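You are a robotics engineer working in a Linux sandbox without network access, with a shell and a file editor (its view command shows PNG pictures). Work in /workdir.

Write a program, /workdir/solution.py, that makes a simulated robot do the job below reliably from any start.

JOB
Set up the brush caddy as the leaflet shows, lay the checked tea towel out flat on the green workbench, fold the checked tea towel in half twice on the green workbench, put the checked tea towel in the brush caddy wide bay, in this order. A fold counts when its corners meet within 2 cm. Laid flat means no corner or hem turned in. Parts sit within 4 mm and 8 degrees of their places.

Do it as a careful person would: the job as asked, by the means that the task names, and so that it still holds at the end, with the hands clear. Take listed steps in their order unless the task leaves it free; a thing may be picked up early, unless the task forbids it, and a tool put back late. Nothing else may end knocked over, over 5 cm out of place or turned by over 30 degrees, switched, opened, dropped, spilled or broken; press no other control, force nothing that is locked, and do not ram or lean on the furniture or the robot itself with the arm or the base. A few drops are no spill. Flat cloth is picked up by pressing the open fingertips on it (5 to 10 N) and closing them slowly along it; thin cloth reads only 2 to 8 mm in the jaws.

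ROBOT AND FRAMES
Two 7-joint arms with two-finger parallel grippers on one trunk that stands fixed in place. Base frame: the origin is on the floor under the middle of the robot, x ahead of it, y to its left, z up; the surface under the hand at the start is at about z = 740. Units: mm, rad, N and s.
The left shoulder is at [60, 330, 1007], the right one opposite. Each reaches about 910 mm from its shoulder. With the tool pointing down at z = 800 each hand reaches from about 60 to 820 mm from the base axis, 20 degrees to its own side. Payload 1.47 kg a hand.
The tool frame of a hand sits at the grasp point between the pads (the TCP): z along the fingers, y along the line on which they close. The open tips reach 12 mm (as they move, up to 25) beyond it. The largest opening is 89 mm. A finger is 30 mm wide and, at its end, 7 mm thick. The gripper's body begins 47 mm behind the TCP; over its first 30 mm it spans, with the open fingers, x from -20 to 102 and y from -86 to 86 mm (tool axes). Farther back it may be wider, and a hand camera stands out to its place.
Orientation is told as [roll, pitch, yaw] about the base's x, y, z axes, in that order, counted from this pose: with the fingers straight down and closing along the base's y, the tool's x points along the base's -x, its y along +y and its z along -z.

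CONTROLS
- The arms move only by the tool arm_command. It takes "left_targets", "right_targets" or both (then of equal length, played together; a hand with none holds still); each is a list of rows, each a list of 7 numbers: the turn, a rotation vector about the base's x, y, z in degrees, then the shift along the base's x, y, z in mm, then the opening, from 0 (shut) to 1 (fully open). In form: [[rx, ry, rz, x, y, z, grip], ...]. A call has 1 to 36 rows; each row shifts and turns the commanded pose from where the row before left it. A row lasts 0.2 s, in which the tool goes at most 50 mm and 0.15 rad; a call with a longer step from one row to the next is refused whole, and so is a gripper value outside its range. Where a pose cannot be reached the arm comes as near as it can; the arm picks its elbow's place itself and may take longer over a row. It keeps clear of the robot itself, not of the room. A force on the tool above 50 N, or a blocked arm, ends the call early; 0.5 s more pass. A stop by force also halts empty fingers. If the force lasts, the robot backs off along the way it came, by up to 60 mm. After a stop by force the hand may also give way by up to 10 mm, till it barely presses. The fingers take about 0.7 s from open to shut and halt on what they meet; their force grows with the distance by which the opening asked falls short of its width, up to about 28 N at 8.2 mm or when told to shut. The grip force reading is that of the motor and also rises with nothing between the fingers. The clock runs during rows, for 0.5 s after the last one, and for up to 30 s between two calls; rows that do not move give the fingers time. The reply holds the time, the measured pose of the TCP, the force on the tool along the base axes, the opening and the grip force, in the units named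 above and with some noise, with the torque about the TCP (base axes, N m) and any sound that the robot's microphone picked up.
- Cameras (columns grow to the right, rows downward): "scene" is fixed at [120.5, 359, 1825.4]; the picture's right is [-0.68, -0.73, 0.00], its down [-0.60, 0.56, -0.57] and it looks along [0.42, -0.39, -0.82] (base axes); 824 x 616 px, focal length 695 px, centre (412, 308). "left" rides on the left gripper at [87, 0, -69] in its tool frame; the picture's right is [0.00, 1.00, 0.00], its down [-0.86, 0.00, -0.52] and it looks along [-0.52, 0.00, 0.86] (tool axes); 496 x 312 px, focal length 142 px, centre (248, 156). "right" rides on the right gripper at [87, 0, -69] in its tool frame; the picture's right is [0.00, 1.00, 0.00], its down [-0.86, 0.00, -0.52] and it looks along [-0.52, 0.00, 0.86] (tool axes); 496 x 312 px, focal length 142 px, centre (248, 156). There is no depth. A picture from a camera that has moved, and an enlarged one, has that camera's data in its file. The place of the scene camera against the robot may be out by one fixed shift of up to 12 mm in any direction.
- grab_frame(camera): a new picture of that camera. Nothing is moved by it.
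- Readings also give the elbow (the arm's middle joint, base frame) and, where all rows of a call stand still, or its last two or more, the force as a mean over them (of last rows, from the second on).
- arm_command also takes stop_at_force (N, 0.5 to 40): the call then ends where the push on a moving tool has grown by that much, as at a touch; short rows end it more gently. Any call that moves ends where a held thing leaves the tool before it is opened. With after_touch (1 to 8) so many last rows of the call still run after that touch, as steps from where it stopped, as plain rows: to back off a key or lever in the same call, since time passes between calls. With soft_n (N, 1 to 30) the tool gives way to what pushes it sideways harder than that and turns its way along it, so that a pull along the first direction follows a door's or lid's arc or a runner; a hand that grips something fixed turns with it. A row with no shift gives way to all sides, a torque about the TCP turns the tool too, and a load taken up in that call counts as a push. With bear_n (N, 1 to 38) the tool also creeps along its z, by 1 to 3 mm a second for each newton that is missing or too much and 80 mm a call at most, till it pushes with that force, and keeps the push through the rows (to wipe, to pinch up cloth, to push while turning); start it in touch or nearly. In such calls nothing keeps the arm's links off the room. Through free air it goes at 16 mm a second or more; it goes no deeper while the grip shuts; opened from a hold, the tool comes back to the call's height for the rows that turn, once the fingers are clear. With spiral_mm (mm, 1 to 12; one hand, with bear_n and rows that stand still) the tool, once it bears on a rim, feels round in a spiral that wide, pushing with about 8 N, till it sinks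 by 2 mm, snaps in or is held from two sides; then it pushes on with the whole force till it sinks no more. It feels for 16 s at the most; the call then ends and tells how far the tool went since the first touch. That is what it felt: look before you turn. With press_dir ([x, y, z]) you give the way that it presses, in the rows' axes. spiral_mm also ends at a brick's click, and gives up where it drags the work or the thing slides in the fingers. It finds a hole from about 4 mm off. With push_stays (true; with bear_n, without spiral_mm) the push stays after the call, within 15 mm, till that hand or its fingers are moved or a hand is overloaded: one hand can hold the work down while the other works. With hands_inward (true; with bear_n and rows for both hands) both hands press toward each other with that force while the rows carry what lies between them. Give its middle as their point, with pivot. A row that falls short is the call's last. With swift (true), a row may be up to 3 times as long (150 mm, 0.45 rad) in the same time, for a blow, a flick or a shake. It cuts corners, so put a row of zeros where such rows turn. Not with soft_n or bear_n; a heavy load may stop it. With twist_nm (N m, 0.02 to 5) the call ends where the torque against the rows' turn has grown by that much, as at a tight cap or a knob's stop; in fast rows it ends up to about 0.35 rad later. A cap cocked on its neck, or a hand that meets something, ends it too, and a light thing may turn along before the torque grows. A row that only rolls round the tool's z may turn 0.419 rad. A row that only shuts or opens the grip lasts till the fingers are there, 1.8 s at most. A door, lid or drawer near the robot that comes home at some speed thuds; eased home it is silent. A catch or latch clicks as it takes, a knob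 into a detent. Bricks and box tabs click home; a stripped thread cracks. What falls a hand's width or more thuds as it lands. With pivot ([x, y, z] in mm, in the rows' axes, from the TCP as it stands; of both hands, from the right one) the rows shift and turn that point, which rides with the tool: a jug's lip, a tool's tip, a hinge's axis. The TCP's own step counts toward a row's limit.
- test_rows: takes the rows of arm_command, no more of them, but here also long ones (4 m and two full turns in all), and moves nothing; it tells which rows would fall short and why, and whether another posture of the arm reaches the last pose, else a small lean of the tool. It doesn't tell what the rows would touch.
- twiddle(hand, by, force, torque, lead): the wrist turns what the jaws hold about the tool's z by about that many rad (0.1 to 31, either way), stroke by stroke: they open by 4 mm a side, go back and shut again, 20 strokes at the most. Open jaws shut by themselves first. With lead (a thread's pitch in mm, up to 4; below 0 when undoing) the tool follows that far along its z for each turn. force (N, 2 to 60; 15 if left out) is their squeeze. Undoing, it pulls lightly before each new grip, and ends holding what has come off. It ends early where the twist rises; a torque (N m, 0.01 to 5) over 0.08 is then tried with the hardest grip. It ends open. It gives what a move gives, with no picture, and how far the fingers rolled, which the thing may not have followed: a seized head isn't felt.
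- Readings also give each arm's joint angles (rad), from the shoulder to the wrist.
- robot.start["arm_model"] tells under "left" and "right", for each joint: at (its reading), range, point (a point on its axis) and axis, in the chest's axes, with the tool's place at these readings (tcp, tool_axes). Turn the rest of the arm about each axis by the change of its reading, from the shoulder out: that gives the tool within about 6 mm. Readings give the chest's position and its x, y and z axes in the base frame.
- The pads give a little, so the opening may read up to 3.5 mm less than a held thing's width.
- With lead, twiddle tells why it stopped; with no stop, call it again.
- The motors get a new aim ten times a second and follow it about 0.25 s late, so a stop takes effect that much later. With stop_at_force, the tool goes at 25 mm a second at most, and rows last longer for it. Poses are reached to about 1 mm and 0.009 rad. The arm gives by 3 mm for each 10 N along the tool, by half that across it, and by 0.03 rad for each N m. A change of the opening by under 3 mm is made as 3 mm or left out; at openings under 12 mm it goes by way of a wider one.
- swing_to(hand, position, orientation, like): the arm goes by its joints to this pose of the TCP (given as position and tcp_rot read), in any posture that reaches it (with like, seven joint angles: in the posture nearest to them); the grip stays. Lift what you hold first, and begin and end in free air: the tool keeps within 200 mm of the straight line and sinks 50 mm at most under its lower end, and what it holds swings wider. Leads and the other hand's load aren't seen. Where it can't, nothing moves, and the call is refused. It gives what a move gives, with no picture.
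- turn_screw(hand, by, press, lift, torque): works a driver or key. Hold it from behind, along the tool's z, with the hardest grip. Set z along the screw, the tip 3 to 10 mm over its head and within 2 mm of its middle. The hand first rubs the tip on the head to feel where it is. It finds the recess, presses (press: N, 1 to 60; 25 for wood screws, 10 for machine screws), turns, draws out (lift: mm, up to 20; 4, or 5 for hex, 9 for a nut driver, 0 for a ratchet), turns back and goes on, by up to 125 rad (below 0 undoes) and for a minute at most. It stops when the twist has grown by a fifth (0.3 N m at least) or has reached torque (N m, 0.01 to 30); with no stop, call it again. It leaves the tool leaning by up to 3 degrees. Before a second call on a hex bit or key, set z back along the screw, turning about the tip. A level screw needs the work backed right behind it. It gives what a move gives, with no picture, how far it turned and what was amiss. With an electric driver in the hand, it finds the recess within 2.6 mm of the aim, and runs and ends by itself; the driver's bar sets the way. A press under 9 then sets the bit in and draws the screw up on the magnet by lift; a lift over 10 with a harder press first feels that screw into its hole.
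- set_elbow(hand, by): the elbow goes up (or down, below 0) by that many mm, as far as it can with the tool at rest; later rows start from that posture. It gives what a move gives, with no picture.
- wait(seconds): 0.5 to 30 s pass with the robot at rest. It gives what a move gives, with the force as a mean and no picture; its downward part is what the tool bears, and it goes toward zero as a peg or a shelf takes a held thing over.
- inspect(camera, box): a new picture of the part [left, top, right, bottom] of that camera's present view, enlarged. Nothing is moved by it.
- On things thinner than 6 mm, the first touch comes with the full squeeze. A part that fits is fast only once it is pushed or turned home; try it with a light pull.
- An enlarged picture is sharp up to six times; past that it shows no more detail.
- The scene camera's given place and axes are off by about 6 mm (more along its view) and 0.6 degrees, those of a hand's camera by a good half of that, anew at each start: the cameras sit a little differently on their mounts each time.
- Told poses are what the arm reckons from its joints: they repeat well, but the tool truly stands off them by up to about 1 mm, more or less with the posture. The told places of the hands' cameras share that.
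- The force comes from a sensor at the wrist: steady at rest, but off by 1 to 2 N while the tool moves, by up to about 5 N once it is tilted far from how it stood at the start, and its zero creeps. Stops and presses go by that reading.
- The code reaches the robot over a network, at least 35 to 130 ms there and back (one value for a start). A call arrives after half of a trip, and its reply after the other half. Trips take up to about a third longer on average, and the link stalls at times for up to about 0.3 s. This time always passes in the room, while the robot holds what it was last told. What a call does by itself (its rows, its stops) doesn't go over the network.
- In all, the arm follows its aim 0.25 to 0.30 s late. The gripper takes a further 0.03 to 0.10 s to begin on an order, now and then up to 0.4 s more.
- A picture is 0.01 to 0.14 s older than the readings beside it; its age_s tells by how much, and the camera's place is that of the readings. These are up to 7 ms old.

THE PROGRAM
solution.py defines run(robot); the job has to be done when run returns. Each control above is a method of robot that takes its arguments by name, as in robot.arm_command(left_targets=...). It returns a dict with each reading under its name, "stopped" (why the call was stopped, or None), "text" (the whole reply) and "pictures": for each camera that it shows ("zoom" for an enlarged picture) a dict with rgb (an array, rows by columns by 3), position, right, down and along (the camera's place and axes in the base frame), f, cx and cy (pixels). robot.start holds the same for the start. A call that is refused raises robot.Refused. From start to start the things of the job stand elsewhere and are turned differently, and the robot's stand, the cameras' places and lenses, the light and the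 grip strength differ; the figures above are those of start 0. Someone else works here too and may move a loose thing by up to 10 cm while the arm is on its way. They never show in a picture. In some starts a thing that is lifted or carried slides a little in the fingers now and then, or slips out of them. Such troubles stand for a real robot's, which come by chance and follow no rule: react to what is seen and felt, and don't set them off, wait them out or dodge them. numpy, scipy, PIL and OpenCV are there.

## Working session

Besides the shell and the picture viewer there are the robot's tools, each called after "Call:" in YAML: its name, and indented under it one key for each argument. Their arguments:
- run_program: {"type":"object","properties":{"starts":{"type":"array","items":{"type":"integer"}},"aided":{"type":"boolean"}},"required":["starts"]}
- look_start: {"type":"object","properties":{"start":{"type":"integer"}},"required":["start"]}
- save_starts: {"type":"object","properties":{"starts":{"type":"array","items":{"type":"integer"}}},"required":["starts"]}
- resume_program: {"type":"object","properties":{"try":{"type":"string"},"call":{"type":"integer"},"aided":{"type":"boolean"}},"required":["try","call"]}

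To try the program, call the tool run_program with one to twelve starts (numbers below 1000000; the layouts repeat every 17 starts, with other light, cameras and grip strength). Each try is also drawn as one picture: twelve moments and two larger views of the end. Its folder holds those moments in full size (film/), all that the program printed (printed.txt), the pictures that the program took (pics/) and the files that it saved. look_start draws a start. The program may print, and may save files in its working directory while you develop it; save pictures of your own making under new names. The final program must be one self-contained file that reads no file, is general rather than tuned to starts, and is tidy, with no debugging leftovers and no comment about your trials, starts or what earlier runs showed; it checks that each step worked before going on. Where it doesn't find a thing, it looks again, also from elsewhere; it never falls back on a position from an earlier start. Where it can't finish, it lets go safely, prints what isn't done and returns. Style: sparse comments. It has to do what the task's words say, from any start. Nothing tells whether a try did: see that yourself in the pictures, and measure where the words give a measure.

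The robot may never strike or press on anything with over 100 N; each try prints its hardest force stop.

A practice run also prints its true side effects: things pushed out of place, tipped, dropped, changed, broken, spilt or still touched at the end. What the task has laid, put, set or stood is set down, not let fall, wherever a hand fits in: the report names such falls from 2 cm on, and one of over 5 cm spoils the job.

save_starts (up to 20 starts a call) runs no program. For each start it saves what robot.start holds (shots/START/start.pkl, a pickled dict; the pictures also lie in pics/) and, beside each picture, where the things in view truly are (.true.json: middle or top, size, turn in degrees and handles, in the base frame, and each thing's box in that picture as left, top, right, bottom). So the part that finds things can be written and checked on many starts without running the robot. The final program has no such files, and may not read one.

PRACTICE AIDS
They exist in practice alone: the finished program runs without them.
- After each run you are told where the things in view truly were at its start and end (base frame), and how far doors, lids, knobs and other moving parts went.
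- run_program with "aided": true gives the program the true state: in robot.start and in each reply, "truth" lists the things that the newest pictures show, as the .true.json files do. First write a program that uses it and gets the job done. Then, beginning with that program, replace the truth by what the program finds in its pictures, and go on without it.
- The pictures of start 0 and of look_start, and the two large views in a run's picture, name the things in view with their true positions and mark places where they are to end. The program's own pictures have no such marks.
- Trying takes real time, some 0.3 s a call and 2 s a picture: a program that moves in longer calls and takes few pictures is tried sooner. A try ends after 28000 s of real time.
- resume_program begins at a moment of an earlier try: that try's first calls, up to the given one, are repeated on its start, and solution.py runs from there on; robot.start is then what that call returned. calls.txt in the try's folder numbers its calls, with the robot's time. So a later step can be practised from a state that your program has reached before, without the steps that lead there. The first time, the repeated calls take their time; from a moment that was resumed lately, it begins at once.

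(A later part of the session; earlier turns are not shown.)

View /workdir/tmp/m.png

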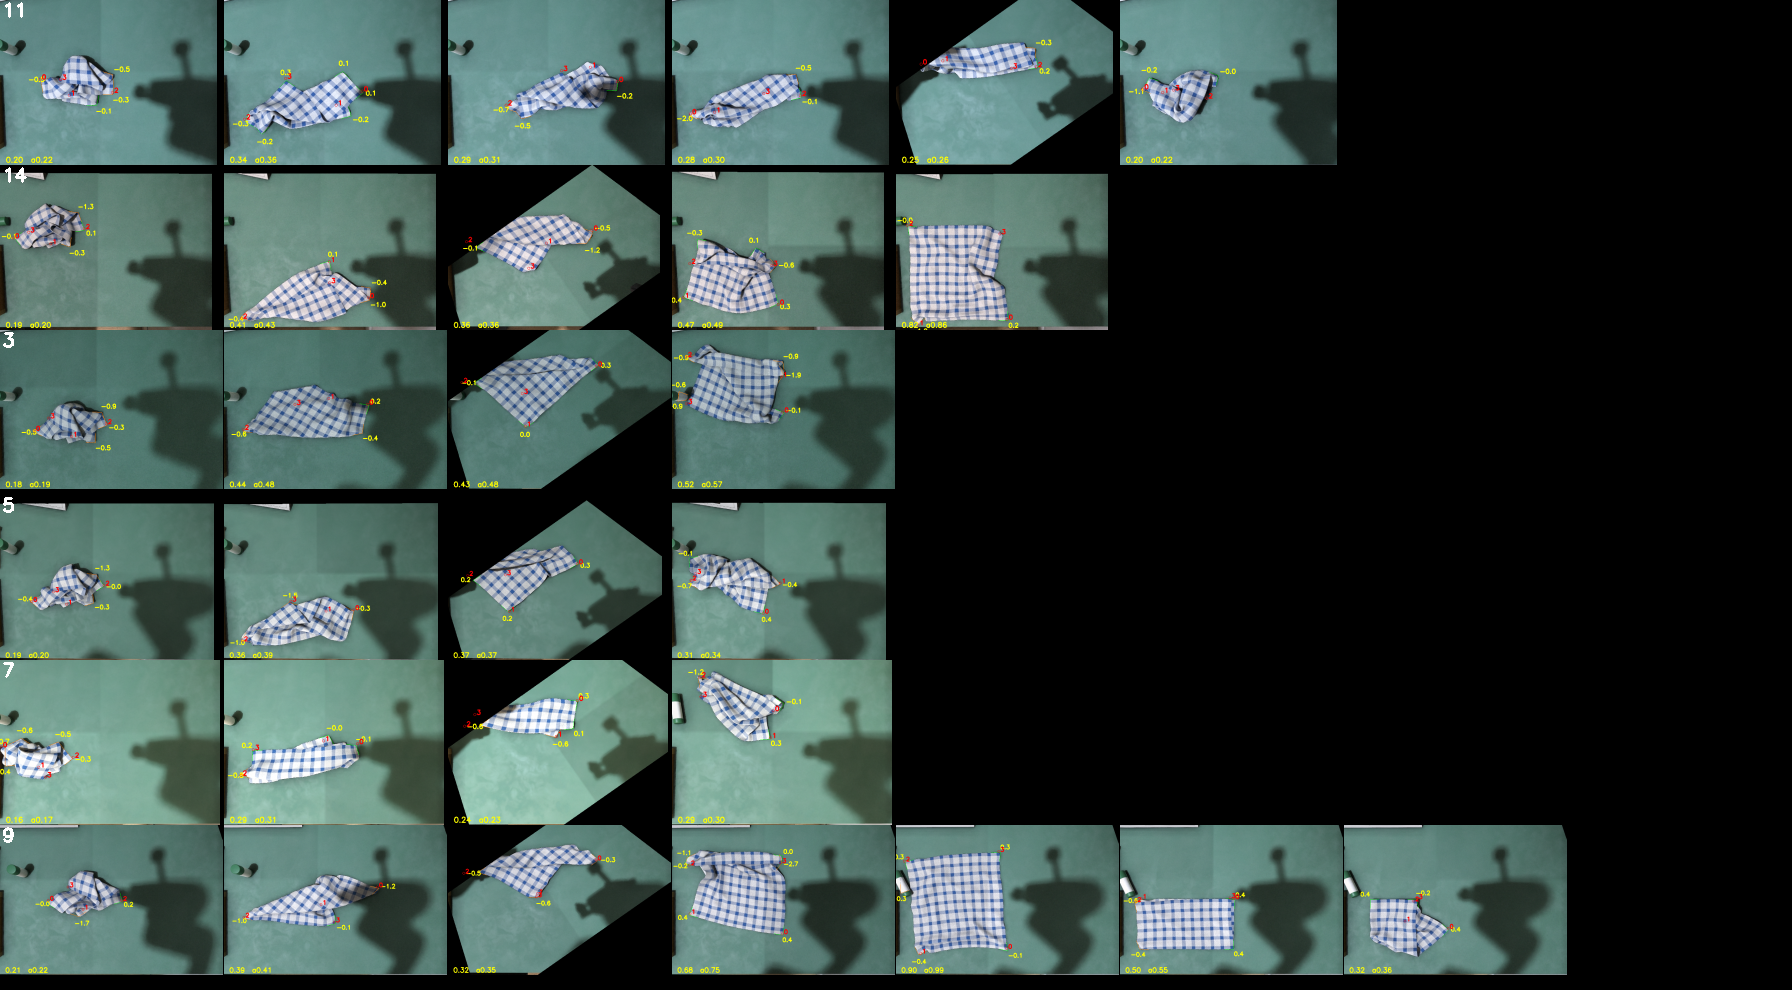

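```bash
cd /workdir; ls; wc -l src/*.py exp/*.py; cat src/00_head.py src/01_dev.py src/05_view.py
```

```text
build.py
devlib.py
exp
last.sh
lastn.sh
mock.py
montage.py
pics
r.sh
rows.py
runs
shots
solution.py
src
start0
t_kin.py
tmp
tops.py
tops.sh
    73 src/00_head.py
    51 src/01_dev.py
   143 src/05_view.py
    62 src/10_kin.py
   235 src/20_motion.py
    98 src/30_seen.py
   304 src/35_things.py
    71 src/40_vantage.py
   123 src/45_scene.py
   115 src/50_grasp.py
   277 src/55_assembly.py
   122 src/60_towel_seen.py
   196 src/70_towel.py
     8 exp/a1.py
    55 exp/base0.py
    14 exp/c2.py
    99 exp/common.py
    20 exp/e1.py
    27 exp/e2.py
    69 exp/f0.py
    19 exp/f1.py
    31 exp/k1.py
    29 exp/k2.py
    45 exp/s1.py
     9 exp/s2.py
    37 exp/t1.py
    20 exp/t10.py
     5 exp/t11.py
    17 exp/t2.py
    32 exp/t3.py
    25 exp/t4.py
    16 exp/t5.py
    25 exp/t6.py
    17 exp/t7.py
    48 exp/t8.py
    12 exp/t9.py
  2549 total
"""Sets up the brush caddy, then spreads, folds and stows the tea towel. Units: mm, degrees, N."""
import copy

import cv2
import numpy as np
from scipy import ndimage
from scipy.optimize import least_squares
from scipy.spatial.transform import Rotation
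from scipy.special import expit

UP = np.array([0.0, 0.0, 1.0])
TOOL_DOWN = np.diag([-1.0, 1.0, -1.0])
FULL_OPENING = 88.8
CAMERA = np.array([87.0, 0.0, -69.0])


class Failed(Exception):
    """A step that did not work."""


def norm(v):
    return float(np.linalg.norm(v))


def unit(v):
    v = np.asarray(v, float)
    return v / max(norm(v), 1e-9)


def at(xy, z):
    return np.array([xy[0], xy[1], z], float)


def heading(v):
    return float(np.degrees(np.arctan2(v[1], v[0])))


def direction(angle):
    return np.array([np.cos(np.radians(angle)), np.sin(np.radians(angle))])


def perp(v):
    return np.array([-v[1], v[0]])


def wrap(angle, period=360.0):
    return (angle + period / 2) % period - period / 2


def turn(axis, angle):
    return cv2.Rodrigues(unit(axis) * np.radians(angle))[0]


def rotvec(R):
    return Rotation.from_matrix(R).as_rotvec()


def tool(yaw, pitch=0.0, roll=0.0):
    """Fingers down, the camera behind them as seen along yaw; pitch swings the tips forward, roll to the left."""
    return turn(UP, yaw) @ turn([0, 1, 0], -pitch) @ turn([1, 0, 0], roll) @ TOOL_DOWN


def split_pose(R):
    """An orientation as a lean of the fingers from the vertical (rotation vector) and a yaw."""
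    axis = np.cross(-UP, R[:, 2])
    lean = unit(axis) * np.arctan2(norm(axis), -R[2, 2])
    return lean, heading(-(cv2.Rodrigues(-lean)[0] @ R)[:, 0])


def join_pose(lean, yaw):
    return cv2.Rodrigues(np.asarray(lean, float))[0] @ tool(yaw)


import time, pickle, json  # DEV
T0 = time.time()  # DEV
LOG = open("log.txt", "a")  # DEV
TRUTH = {}  # DEV
COUNT = [0]  # DEV
def log(*a):  # DEV
    print(*[np.round(x, 1).tolist() if isinstance(x, np.ndarray) else (round(float(x), 2) if isinstance(x, (float, np.floating)) else x) for x in a], file=LOG, flush=True)  # DEV
def log_reply(r, rows, options):  # DEV
    extra = [l for l in r["text"].split("\n") if not l.startswith(("left_", "right_", "chest", "clock", "head")) and "joints allow" not in l]  # DEV
    for h in rows:  # DEV
        s = h.side  # DEV
        log("   .", r["clock"], "rt%d" % (time.time() - T0), s[0], len(rows[h]), r[s + "_position"], "y%.0f l%.0f j3 %.1f" % (split_pose(h.R)[1], np.degrees(norm(split_pose(h.R)[0])), h.q[2]), "F", r[s + "_wrist_force"], "g", r[s + "_opening"], r[s + "_grip_force"], options or "", " | ".join(extra)[:300])  # DEV
def note_truth(reply, data, camera, rig):  # DEV
    COUNT[0] += 1  # DEV
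    if "truth" in reply:  # DEV
        TRUTH["all"] = reply["truth"]  # DEV
        for t in reply["truth"]: TRUTH[t["name"]] = t  # DEV
    with open("views.pkl", "ab") as f:  # DEV
        pickle.dump(dict(n=COUNT[0], camera=camera, data={k: v for k, v in data.items() if k != "rgb"}, truth=reply.get("truth"), clock=rig.reply["clock"], tag=TRUTH.get("tag"), mount=rig.hands[camera].lens.error.copy() if camera in rig.hands else None, state={k: v for k, v in rig.reply.items() if k.startswith(("left_", "right_"))}), f)  # DEV
def true_towel():  # DEV
    t = TRUTH.get("checked tea towel")  # DEV
    if t is None: return None, 0  # DEV
    C = np.array(t["own_corners"])  # DEV
    log("TOWEL", C.astype(int).tolist(), t["lies_open"], t["top_z"], np.linalg.norm(C - np.roll(C, -1, 0), axis=1).round())  # DEV
    return C, t["lies_open"]  # DEV
def draw_cloth(cl, C=None, label="", marks=()):  # DEV
    im = np.uint8(cl.plan.rgb[..., ::-1]).copy(); px = lambda xy: tuple(int(round(a)) for a in (cl.plan.origin - xy[:2])[::-1])  # DEV
    if cl.found:  # DEV
        for p in cl.outline[::4]: cv2.circle(im, px(p), 0, (0, 0, 0), 1)  # DEV
        for c in cl.corners:  # DEV
            for h in c.hems: cv2.line(im, px(c.tip), px(c.tip + h * 28), (0, 255, 0) if c.score > -0.3 else (0, 128, 255), 1)  # DEV
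            cv2.putText(im, "%.1f" % c.score, px(c.tip - c.inward * 22 + [-5, 15]), 0, 0.6, (0, 255, 255), 2)  # DEV
    if C is not None:  # DEV
        for k, c in enumerate(C): cv2.circle(im, px(c), 4, (0, 0, 255), 1); cv2.putText(im, str(k), px(c + [0, -5, 0]), 0, 0.6, (0, 0, 255), 2)  # DEV
    for m in marks: cv2.drawMarker(im, px(m), (255, 0, 255), 0, 14, 2)  # DEV
    cv2.putText(im, label, (5, im.shape[0] - 8), 0, 0.7, (0, 255, 255), 2)  # DEV
    return im  # DEV
SHOTS = [0]  # DEV
def note_cloth(cl, label=""):  # DEV
    C, o = true_towel(); SHOTS[0] += 1  # DEV
    cv2.imwrite("top%02d.png" % SHOTS[0], draw_cloth(cl, C, "%s %.2f %s" % (TRUTH.get("label", ""), o, label + (" a%.2f" % (cl.area / 87500) if cl.found else ""))))  # DEV
def note_air(self):  # DEV
    self.rig.picture("right"); log("AIR", self.left.p, self.right.p, self.left.opening, self.right.opening); true_towel()  # DEV
def true_miss(thing):  # DEV
    same = [t for t in TRUTH.get("all") or [] if t["name"].replace(" stencil", "").replace("caddy handle", "handle") == thing.name]  # DEV
    c = thing.centre + (45 * UP if thing.name == "handle" else 0)  # DEV
    if not same: return "?"  # DEV
    t = min(same, key=lambda t: norm(c - t["centre"]))  # DEV
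    return "miss %s tilt %s yaw %s" % (np.round(c - t["centre"], 1).tolist(), t.get("tilt"), t.get("yaw"))  # DEV
def note(**k):  # DEV
    with open("notes.pkl", "ab") as f: pickle.dump(dict(n=COUNT[0], **{a: (b.__dict__ if hasattr(b, "__dict__") else b) for a, b in k.items()}), f)  # DEV
# ---------------------------------------------------------------- pictures

class Lens:
    """What is learnt about a hand camera: how it truly sits (a turn and a shift in its own axes) and its colour cast."""

    def __init__(self):
        self.error = np.zeros(6)
        self.cast = np.zeros(2)


def lookup(image, pixels):
    flat = np.float32(pixels).reshape(-1, 2)
    padded = np.vstack([flat, np.zeros((512 - len(flat) % 512, 2), np.float32)]).reshape(-1, 512, 2)
    values = cv2.remap(image, padded, None, cv2.INTER_LINEAR, borderMode=cv2.BORDER_REPLICATE)
    return values.reshape(-1, *image.shape[2:])[:len(flat)].reshape(pixels.shape[:-1] + image.shape[2:])


class View:
    """A picture with the geometry of its camera."""

    def __init__(self, data, lens=None):
        self.rgb = np.ascontiguousarray(data["rgb"])
        self.smooth = cv2.GaussianBlur(np.float32(self.rgb), (0, 0), 0.8)
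        self.level = cv2.blur(self.smooth, (9, 9)) + 8
        self.height, self.width = self.rgb.shape[:2]
        self.f, self.centre = float(data["f"]), np.array([data["cx"], data["cy"]], float) - 0.5
        u, _, vt = np.linalg.svd(np.array([data["right"], data["down"], data["along"]], float).T)
        self.told = np.array(data["position"], float), u @ vt
        self.lens = lens or Lens()
        self.maps, self.hidden = {}, None

    @property
    def eye(self):
        return self.told[0] + self.told[1] @ self.lens.error[3:]

    @property
    def axes(self):
        return self.told[1] @ cv2.Rodrigues(self.lens.error[:3])[0]

    def project(self, points):
        local = (np.asarray(points, float) - self.eye) @ self.axes
        return self.centre + self.f * local[..., :2] / np.maximum(local[..., 2:], 1.0)

    def inside(self, pixels, margin=0.0):
        u, v = pixels[..., 0], pixels[..., 1]
        framed = (u >= margin) & (v >= margin) & (u <= self.width - 1 - margin) & (v <= self.height - 1 - margin)
        return framed if self.hidden is None else framed & (lookup(self.hidden, pixels) == 0)

    def without(self, bodies):
        """The view less what is behind the bodies, each a convex set of points."""
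        view = copy.copy(self)
        view.hidden = np.zeros((self.height, self.width), np.uint8) if self.hidden is None else self.hidden.copy()
        for points in bodies:
            ahead = points[(points - self.eye) @ self.axes[:, 2] > 15]
            if len(ahead) > 2:
                cv2.fillConvexPoly(view.hidden, cv2.convexHull(np.int32(self.project(ahead))), 1)
        return view

    def across(self, points, tangents):
        """Where contour points appear, and a step of one millimetre across the contour, to its left."""
        pixels = self.project(points)
        along = self.project(points + tangents) - pixels
        scale = self.f / np.maximum((points - self.eye) @ self.axes[:, 2], 1.0)
        return pixels, along[:, ::-1] * [1, -1] * (scale / (np.linalg.norm(along, axis=1) + 1e-9))[:, None]

    def contrast(self, pixels, steps, signs, level):
        """The step in colour over each point; with a sign, only a step to brighter or darker on the left counts."""
        steps = steps * (np.maximum(0.5 * np.linalg.norm(steps, axis=-1), 1.3) / np.linalg.norm(steps, axis=-1))[..., None]
        change = (lookup(self.smooth, pixels + steps) - lookup(self.smooth, pixels - steps)) / level
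        grey = change.mean(-1)
        plain = np.sqrt(grey ** 2 + 4 * ((change - grey[..., None]) ** 2).mean(-1))
        return np.where(signs == 0, plain, signs * grey) * self.inside(pixels, 3)

    def edges(self, points, tangents, signs, reach):
        """The strongest edge within reach of each contour point: its pixel, the step across it and a weight."""
        pixels, steps = self.across(points, tangents)
        offsets = np.linspace(-reach, reach, 25)
        strength = self.contrast(pixels[:, None] + offsets[:, None] * steps[:, None], steps[:, None], signs[:, None],
                                 lookup(self.level, pixels)[:, None])
        inner = strength[:, 1:-1]
        peaks = np.where((inner >= strength[:, :-2]) & (inner >= strength[:, 2:]), np.maximum(inner, 0), 0)
        k = 1 + np.argmax(np.sqrt(peaks) * (1 - 0.5 * (offsets[1:-1] / reach) ** 2), axis=1)
        a, b, c = (strength[np.arange(len(k)), k + i] for i in (-1, 0, 1))
        shift = offsets[k] + np.clip((a - c) / np.minimum(a - 2 * b + c, -1e-6) / 2, -0.5, 0.5) * reach / 12
        weights = np.clip((peaks[np.arange(len(k)), k - 1] - 0.05) / 0.12, 0, 1)
        return pixels + shift[:, None] * steps, steps / (steps ** 2).sum(1, keepdims=True), weights


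def arc(centre, u, v, radius, start, end, n, sign=0):
    """A contour round centre from u toward v, as points, tangents and the sign of its contrast."""
    angles = np.radians(start + (end - start) * (np.arange(n) + 0.5) / n)[:, None]
    return (centre + radius * (np.cos(angles) * u + np.sin(angles) * v),
            np.cos(angles) * v - np.sin(angles) * u, np.full(n, sign))


def ring(centre, radius, n=24, sign=0):
    return arc(centre, *np.eye(3)[:2], radius, 0, 360, n, sign)


def line(a, b, n, sign=0):
    return a + np.outer((np.arange(n) + 0.5) / n, b - a), np.tile(unit(b - a), (n, 1)), np.full(n, sign)


def joined(*contours):
    return tuple(np.concatenate(parts) for parts in zip(*contours))


def slide(views, contours, guess, reach):
    """The guess shifted in its first two values to where its contours meet the most edge."""
    shifts = np.stack(np.meshgrid(*[np.arange(-reach, reach + 0.1, 1.0)] * 2), -1).reshape(-1, 2)
    score = np.zeros(len(shifts))
    for view in views:
        points, tangents, signs = contours(guess, view)
        pixels = view.project(points + np.c_[shifts, np.zeros(len(shifts))][:, None])
        strength = view.contrast(pixels, view.across(points, tangents)[1], signs, lookup(view.level, pixels))
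        score += np.clip(strength, -0.2, 0.35).sum(1)
    return np.r_[guess[:2] + shifts[score.argmax()], guess[2:]]


def refine(views, contours, guess, spread, reaches=(3.0, 1.8, 1.2)):
    """Fits the values behind contours(values, view) to the edges; returns them and the share of points that agree."""
    values = guess = np.array(guess, float)
    spread = np.array(spread, float)

    def misses(x):
        shapes = [contours(x, view)[0] for view in views]
        return np.concatenate([((view.project(points) - pixels) * steps).sum(1)
                               for view, points, (pixels, steps, _) in zip(views, shapes, found)])

    for reach in reaches:
        found = [view.edges(*contours(values, view), reach) for view in views]
        weights = np.concatenate([w for *_, w in found])
        for _ in range(4):
            miss = misses(values)
            J = np.stack([(misses(values + step) - miss) / 0.01 for step in np.diag(spread) * 0.01], 1)
            w = weights / (1 + (miss / (reach / 3)) ** 2) / 0.5
            values = values - spread * np.linalg.solve(J.T @ (J * w[:, None]) + np.eye(len(values)),
                                                       J.T @ (w * miss) + (values - guess) / spread)
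    agree = (weights * (np.abs(misses(values)) < 0.7)).sum()
    seen = sum(view.inside(view.project(contours(values, view)[0]), 3).sum() for view in views)
    return values, agree / max(seen, len(weights) / 3)
```

```bash
cd /workdir; cat src/10_kin.py src/20_motion.py
```

```text
# ---------------------------------------------------------------- kinematics

JOINT_ROOM = np.array([0.2, 0.2, 0.2, 0.62, 0.3, 0.2, 0.2])


class Chain:
    """Forward and inverse kinematics of one arm, in the base frame."""

    def __init__(self, start, side):
        model = start["arm_model"][side]
        axes, origin = np.array(start["chest axes"]).T, np.array(start["chest position"])
        self.zero = np.array(model["at"])
        self.low, self.high = np.array(model["range"]).T
        self.points = np.array(model["point"]) @ axes.T + origin
        self.axes = np.array([unit(a) for a in model["axis"]]) @ axes.T
        self.tcp = axes @ np.array(model["tcp"]) + origin
        self.frame = axes @ np.array(model["tool_axes"]).T
        self.shoulder = self.points[0]
        self.sign = np.sign(self.axes[0][2])

    def forward(self, q):
        R, t = np.eye(3), np.zeros(3)
        points, axes = np.zeros((7, 3)), np.zeros((7, 3))
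        for i in range(7):
            points[i], axes[i] = R @ self.points[i] + t, R @ self.axes[i]
            step = cv2.Rodrigues(axes[i] * (q[i] - self.zero[i]))[0]
            R, t = step @ R, step @ (t - points[i]) + points[i]
        return R @ self.tcp + t, R @ self.frame, points, axes

    def track(self, q, p, R, rounds=40, swivel=0.0):
        """Joint angles near q for a pose, with the elbow kept up; None if it is out of reach."""
        q = np.array(q, float)
        for n in range(rounds):
            now, frame, points, axes = self.forward(q)
            error = np.r_[(p - now) / 300, cv2.Rodrigues(R @ frame.T)[0].ravel()]
            if n > 2 and norm(error) < 0.003:
                return q
            J = np.vstack([np.cross(axes, now - points).T / 300, axes.T])
            inverse = J.T @ np.linalg.inv(J @ J.T + 1e-3 * np.eye(6))
            step = inverse @ error
            if n < 6:
                step -= (np.eye(7) - inverse @ J)[:, 2] * 0.4 * (q[2] - swivel)
            q += step * min(1.0, 0.4 / max(np.abs(step).max(), 1e-9))
        return None

    def posture(self, p, R, swivel=0.0):
        """The elbow-up posture for a pose, whatever the joint limits; None if it is out of reach."""
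        q = np.array([self.sign * np.radians(heading(p - self.shoulder)), 0.0, 0, 1.7, 0, 1.2, 0])
        q[6] -= self.sign * np.radians(wrap(split_pose(R)[1] - split_pose(self.forward(q)[1])[1]))
        q = self.track(q, p, R, 60, swivel)
        if q is not None:
            q[[4, 6]] = wrap(q[[4, 6]], 2 * np.pi)
        return q

    def solve(self, p, R, swivel=0.0):
        """The same, but only if it leaves every joint some room."""
        q = self.posture(np.asarray(p, float), R, swivel)
        if q is None or np.any(q < self.low + JOINT_ROOM) or np.any(q > self.high - np.minimum(JOINT_ROOM, 0.3)):
            return None
        return q


# ---------------------------------------------------------------- motion

class Hand:
    """One arm with its gripper and camera."""

    def __init__(self, rig, side):
        self.rig, self.side = rig, side
        self.chain = Chain(rig.reply, side)
        self.grip = FULL_OPENING if self.opening > 85 else self.opening
        self.grip = 0.0 if self.read("grip_force") > 15 else self.grip  # DEV
        self.lens = Lens()

    def read(self, name):
        return self.rig.reply[f"{self.side}_{name}"]

    @property
    def p(self):
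        return np.array(self.read("position"), float)

    @property
    def R(self):
        return Rotation.from_euler("xyz", self.read("tcp_rot")).as_matrix() @ TOOL_DOWN

    @property
    def yaw(self):
        return split_pose(self.R)[1]

    @property
    def q(self):
        return np.array(self.read("joint angles"), float)

    @property
    def opening(self):
        return float(self.read("opening"))

    @property
    def force(self):
        return np.array(self.rig.reply.get(f"{self.side}_mean force", self.read("wrist_force")), float)

    @property
    def moment(self):
        return np.array(self.read("moment"), float)

    def bearing(self, p):
        return heading(np.asarray(p)[:2] - self.chain.shoulder[:2])

    def reaches(self, p, R):
        return self.chain.solve(np.asarray(p, float), R) is not None

    def leaning(self, p, R, pivot, rise=0.0):
        """The pose leant about a pivot just enough to reach it, and that much higher."""
        axis = at(-perp(direction(self.bearing(pivot))), 0)
        far = norm(pivot[:2] - self.chain.shoulder[:2]) > 450
        for angle in range(0, 67, 3) if far else range(0, -31, -3):
            lean = turn(axis, angle)
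            pose = pivot + lean @ (p - pivot), lean @ R
            if self.reaches(*pose) and (not rise or self.reaches(pose[0] + rise * UP, pose[1])):
                break
        return pose

    def pose(self, p, yaw, rise=0.0):
        """A pose at p with the fingers as nearly down as the arm's reach allows."""
        p = np.asarray(p, float)
        return self.leaning(p, tool(yaw), p, rise)

    def farthest(self, y, z, yaw):
        """The largest x that the hand reaches at y and z."""
        x = 760.0
        while x > 300 and not self.reaches(*self.pose([x, y, z], yaw)):
            x -= 20
        return x

    def allows(self, p, yaw):
        """The yaw nearest to the one given that the wrist can take at p."""
        off = wrap(yaw - self.bearing(p))
        return yaw - off + np.copysign(max(abs(off), 24), off)

    def leg(self, start, end, q, speed, spin):
        """Poses along a straight line, turning the way round that the wrist allows."""
        (p0, R0), (p1, R1) = start, end
        (lean0, yaw0), (lean1, yaw1) = split_pose(R0), split_pose(R1)
        short = wrap(yaw1 - yaw0)
        best = None
        for swing in (short, short - np.copysign(360, short)):
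            angle = abs(swing) + np.degrees(norm(lean1 - lean0))
            n = max(1, int(np.ceil(max(norm(p1 - p0) / speed, angle / spin) - 1e-6)))
            poses = [(p0 + (p1 - p0) * s, join_pose(lean0 + (lean1 - lean0) * s, yaw0 + swing * s))
                     for s in np.arange(1, n + 1) / n]
            now, slack = q, 1.0
            for pose in poses:
                after = self.chain.track(now, *pose)
                now = now if after is None else after
                slack = min(slack, np.pi - 0.09 - np.abs(now[[4, 6]]).max())
            if best is None or slack > max(best[0] + 0.05, -0.02):
                best = slack, poses, now
            if slack > -0.02:
                break
        return best[1], best[2]

    def path(self, *stops, speed=45.0, spin=8.0):
        """The poses, row by row, through the stops: points, or (point, orientation) pairs."""
        poses, q = [(self.p, self.R)], self.chain.posture(self.p, self.R)
        if q is None:
            q = self.q
        q[6] = self.q[6] + wrap(q[6] - self.q[6], 2 * np.pi)
        for stop in stops:
            p, R = stop if isinstance(stop, tuple) else (stop, poses[-1][1])
            more, q = self.leg(poses[-1], (np.asarray(p, float), R), q, speed, spin)
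            poses += more
        return poses

    def rows(self, *stops, speed=45.0, spin=8.0, grip=None):
        if grip is not None:
            self.grip = grip
        poses = self.path(*stops, speed=speed, spin=spin)
        return [self.row(b[0] - a[0], np.degrees(rotvec(b[1] @ a[1].T))) for a, b in zip(poses, poses[1:])]

    def row(self, shift=(0, 0, 0), spin=(0, 0, 0)):
        return [*map(float, spin), *map(float, shift), float(np.clip(self.grip / FULL_OPENING, 0, 1))]

    def play(self, rows, **options):
        return self.rig.play({self: rows}, **options)

    def move(self, *stops, speed=45.0, spin=8.0, grip=None, **options):
        return self.play(self.rows(*stops, speed=speed, spin=spin, grip=grip), **options)

    def travel(self, p, R):
        """Goes to a pose in free air, by a swing of the whole arm where straight rows will not do."""
        self.move((p, R))
        if abs(self.q[2]) > 0.6:
            self.raise_elbow()
        if not self.is_at(p, R):
            self.move((p, R))
        if not self.is_at(p, R):
            self.move(self.leaning(at(self.p, max(self.p[2], BENCH + 280)), self.R, self.p))
            self.swing(*self.leaning(at(p, max(p[2], BENCH + 280)), R, p))
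            self.move((p, R))
        if not self.is_at(p, R):
            raise Failed(f"the {self.side} hand did not get to its place")

    def raise_elbow(self):
        try:
            self.rig.reply = self.rig.robot.set_elbow(hand=self.side, by=200)
        except self.rig.robot.Refused as e:
            log("elbow refused", e)  # DEV
            return
        log_reply(self.rig.reply, {self: []}, {"elbow": self.q.tolist()})  # DEV

    def is_at(self, p, R):
        return norm(self.p - p) < 5 and norm(rotvec(R @ self.R.T)) < 0.06

    def swing(self, p, R, swivel=0.0):
        """Goes through free air into the elbow-up posture for a pose."""
        like = self.chain.solve(p, R, swivel)
        like = self.chain.solve(p, R) if like is None else like
        if like is None:
            return False
        try:
            self.rig.reply = self.rig.robot.swing_to(
                hand=self.side, position=[float(x) for x in p], like=[float(x) for x in like],
                orientation=[float(x) for x in Rotation.from_matrix(R @ TOOL_DOWN).as_euler("xyz")])
        except self.rig.robot.Refused as e:
            log("swing refused", e)  # DEV
            return False
        log_reply(self.rig.reply, {self: []}, {"swing": self.q.tolist()})  # DEV
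        return True

    def shift(self, by, speed=45.0, **options):
        n = max(1, int(np.ceil(norm(by) / speed)))
        return self.play([self.row(np.asarray(by, float) / n)] * n, **options)

    def grip_rows(self, opening, steps=1):
        rows = []
        for self.grip in np.linspace(min(self.grip, self.opening) if opening < self.grip else self.opening,
                                     opening, steps + 1)[1:]:
            rows.append(self.row())
        return rows

    def set_grip(self, opening, steps=1):
        return self.play(self.grip_rows(opening, steps) + [self.row()])

    def picture(self, box=None):
        return self.rig.picture(self.side, box)


class Rig:
    """The robot with its latest readings."""

    def __init__(self, robot):
        self.robot, self.reply = robot, robot.start
        self.left, self.right = Hand(self, "left"), Hand(self, "right")
        self.hands = {"left": self.left, "right": self.right}

    def play(self, rows, **options):
        """Plays the rows of one or both hands; returns why they were cut short, if they were."""
        n = max(len(r) for r in rows.values())
        rows = {hand: r + [hand.row()] * (n - len(r)) for hand, r in rows.items()}
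        for i in range(0, n, 36):
            self.reply = self.robot.arm_command(**{f"{h.side}_targets": r[i:i + 36] for h, r in rows.items()}, **options)
            log_reply(self.reply, rows, options)  # DEV
            if self.reply["stopped"]:
                return self.reply["stopped"]
        return None

    def together(self, *stops, speed=40.0, **options):
        """Takes both hands through stops, each a pair (left, right) of (point, yaw); they lean as their reach needs."""
        hands = self.left, self.right
        rows, poses = {h: [] for h in hands}, [(h.p, h.R) for h in hands]
        now = [(p, split_pose(R)[1]) for p, R in poses]
        for stop in stops:
            pieces = int(np.ceil(max(norm(b[0] - a[0]) for a, b in zip(now, stop)) / (3 * speed) + 1e-6))
            for s in np.arange(1, pieces + 1) / pieces:
                goals = [h.pose(a[0] + s * (b[0] - a[0]), a[1] + s * wrap(b[1] - a[1])) for h, a, b in zip(hands, now, stop)]
                steps = [(b[0] - a[0], np.degrees(rotvec(b[1] @ a[1].T))) for a, b in zip(poses, goals)]
                n = int(np.ceil(max(max(norm(shift) / speed, norm(spin) / 8, 0.5) for shift, spin in steps)))
                for hand, (shift, spin) in zip(hands, steps):
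                    rows[hand] += [hand.row(shift / n, spin / n)] * n
                poses = goals
            now = stop
        stopped = self.play(rows, **options)
        return not stopped and all(norm(h.p - pose[0]) < 15 for h, pose in zip(hands, poses))

    def wait(self, seconds=0.5):
        self.reply = self.robot.wait(seconds=seconds)

    def picture(self, camera, box=None):
        if box is None:
            reply = self.robot.grab_frame(camera=camera)
        else:
            reply = self.robot.inspect(camera=camera, box=[int(b) for b in box])
        data = reply["pictures"][camera if box is None else "zoom"]
        note_truth(reply, data, camera, self)  # DEV
        return View(data, self.hands[camera].lens if camera in self.hands else None)
```

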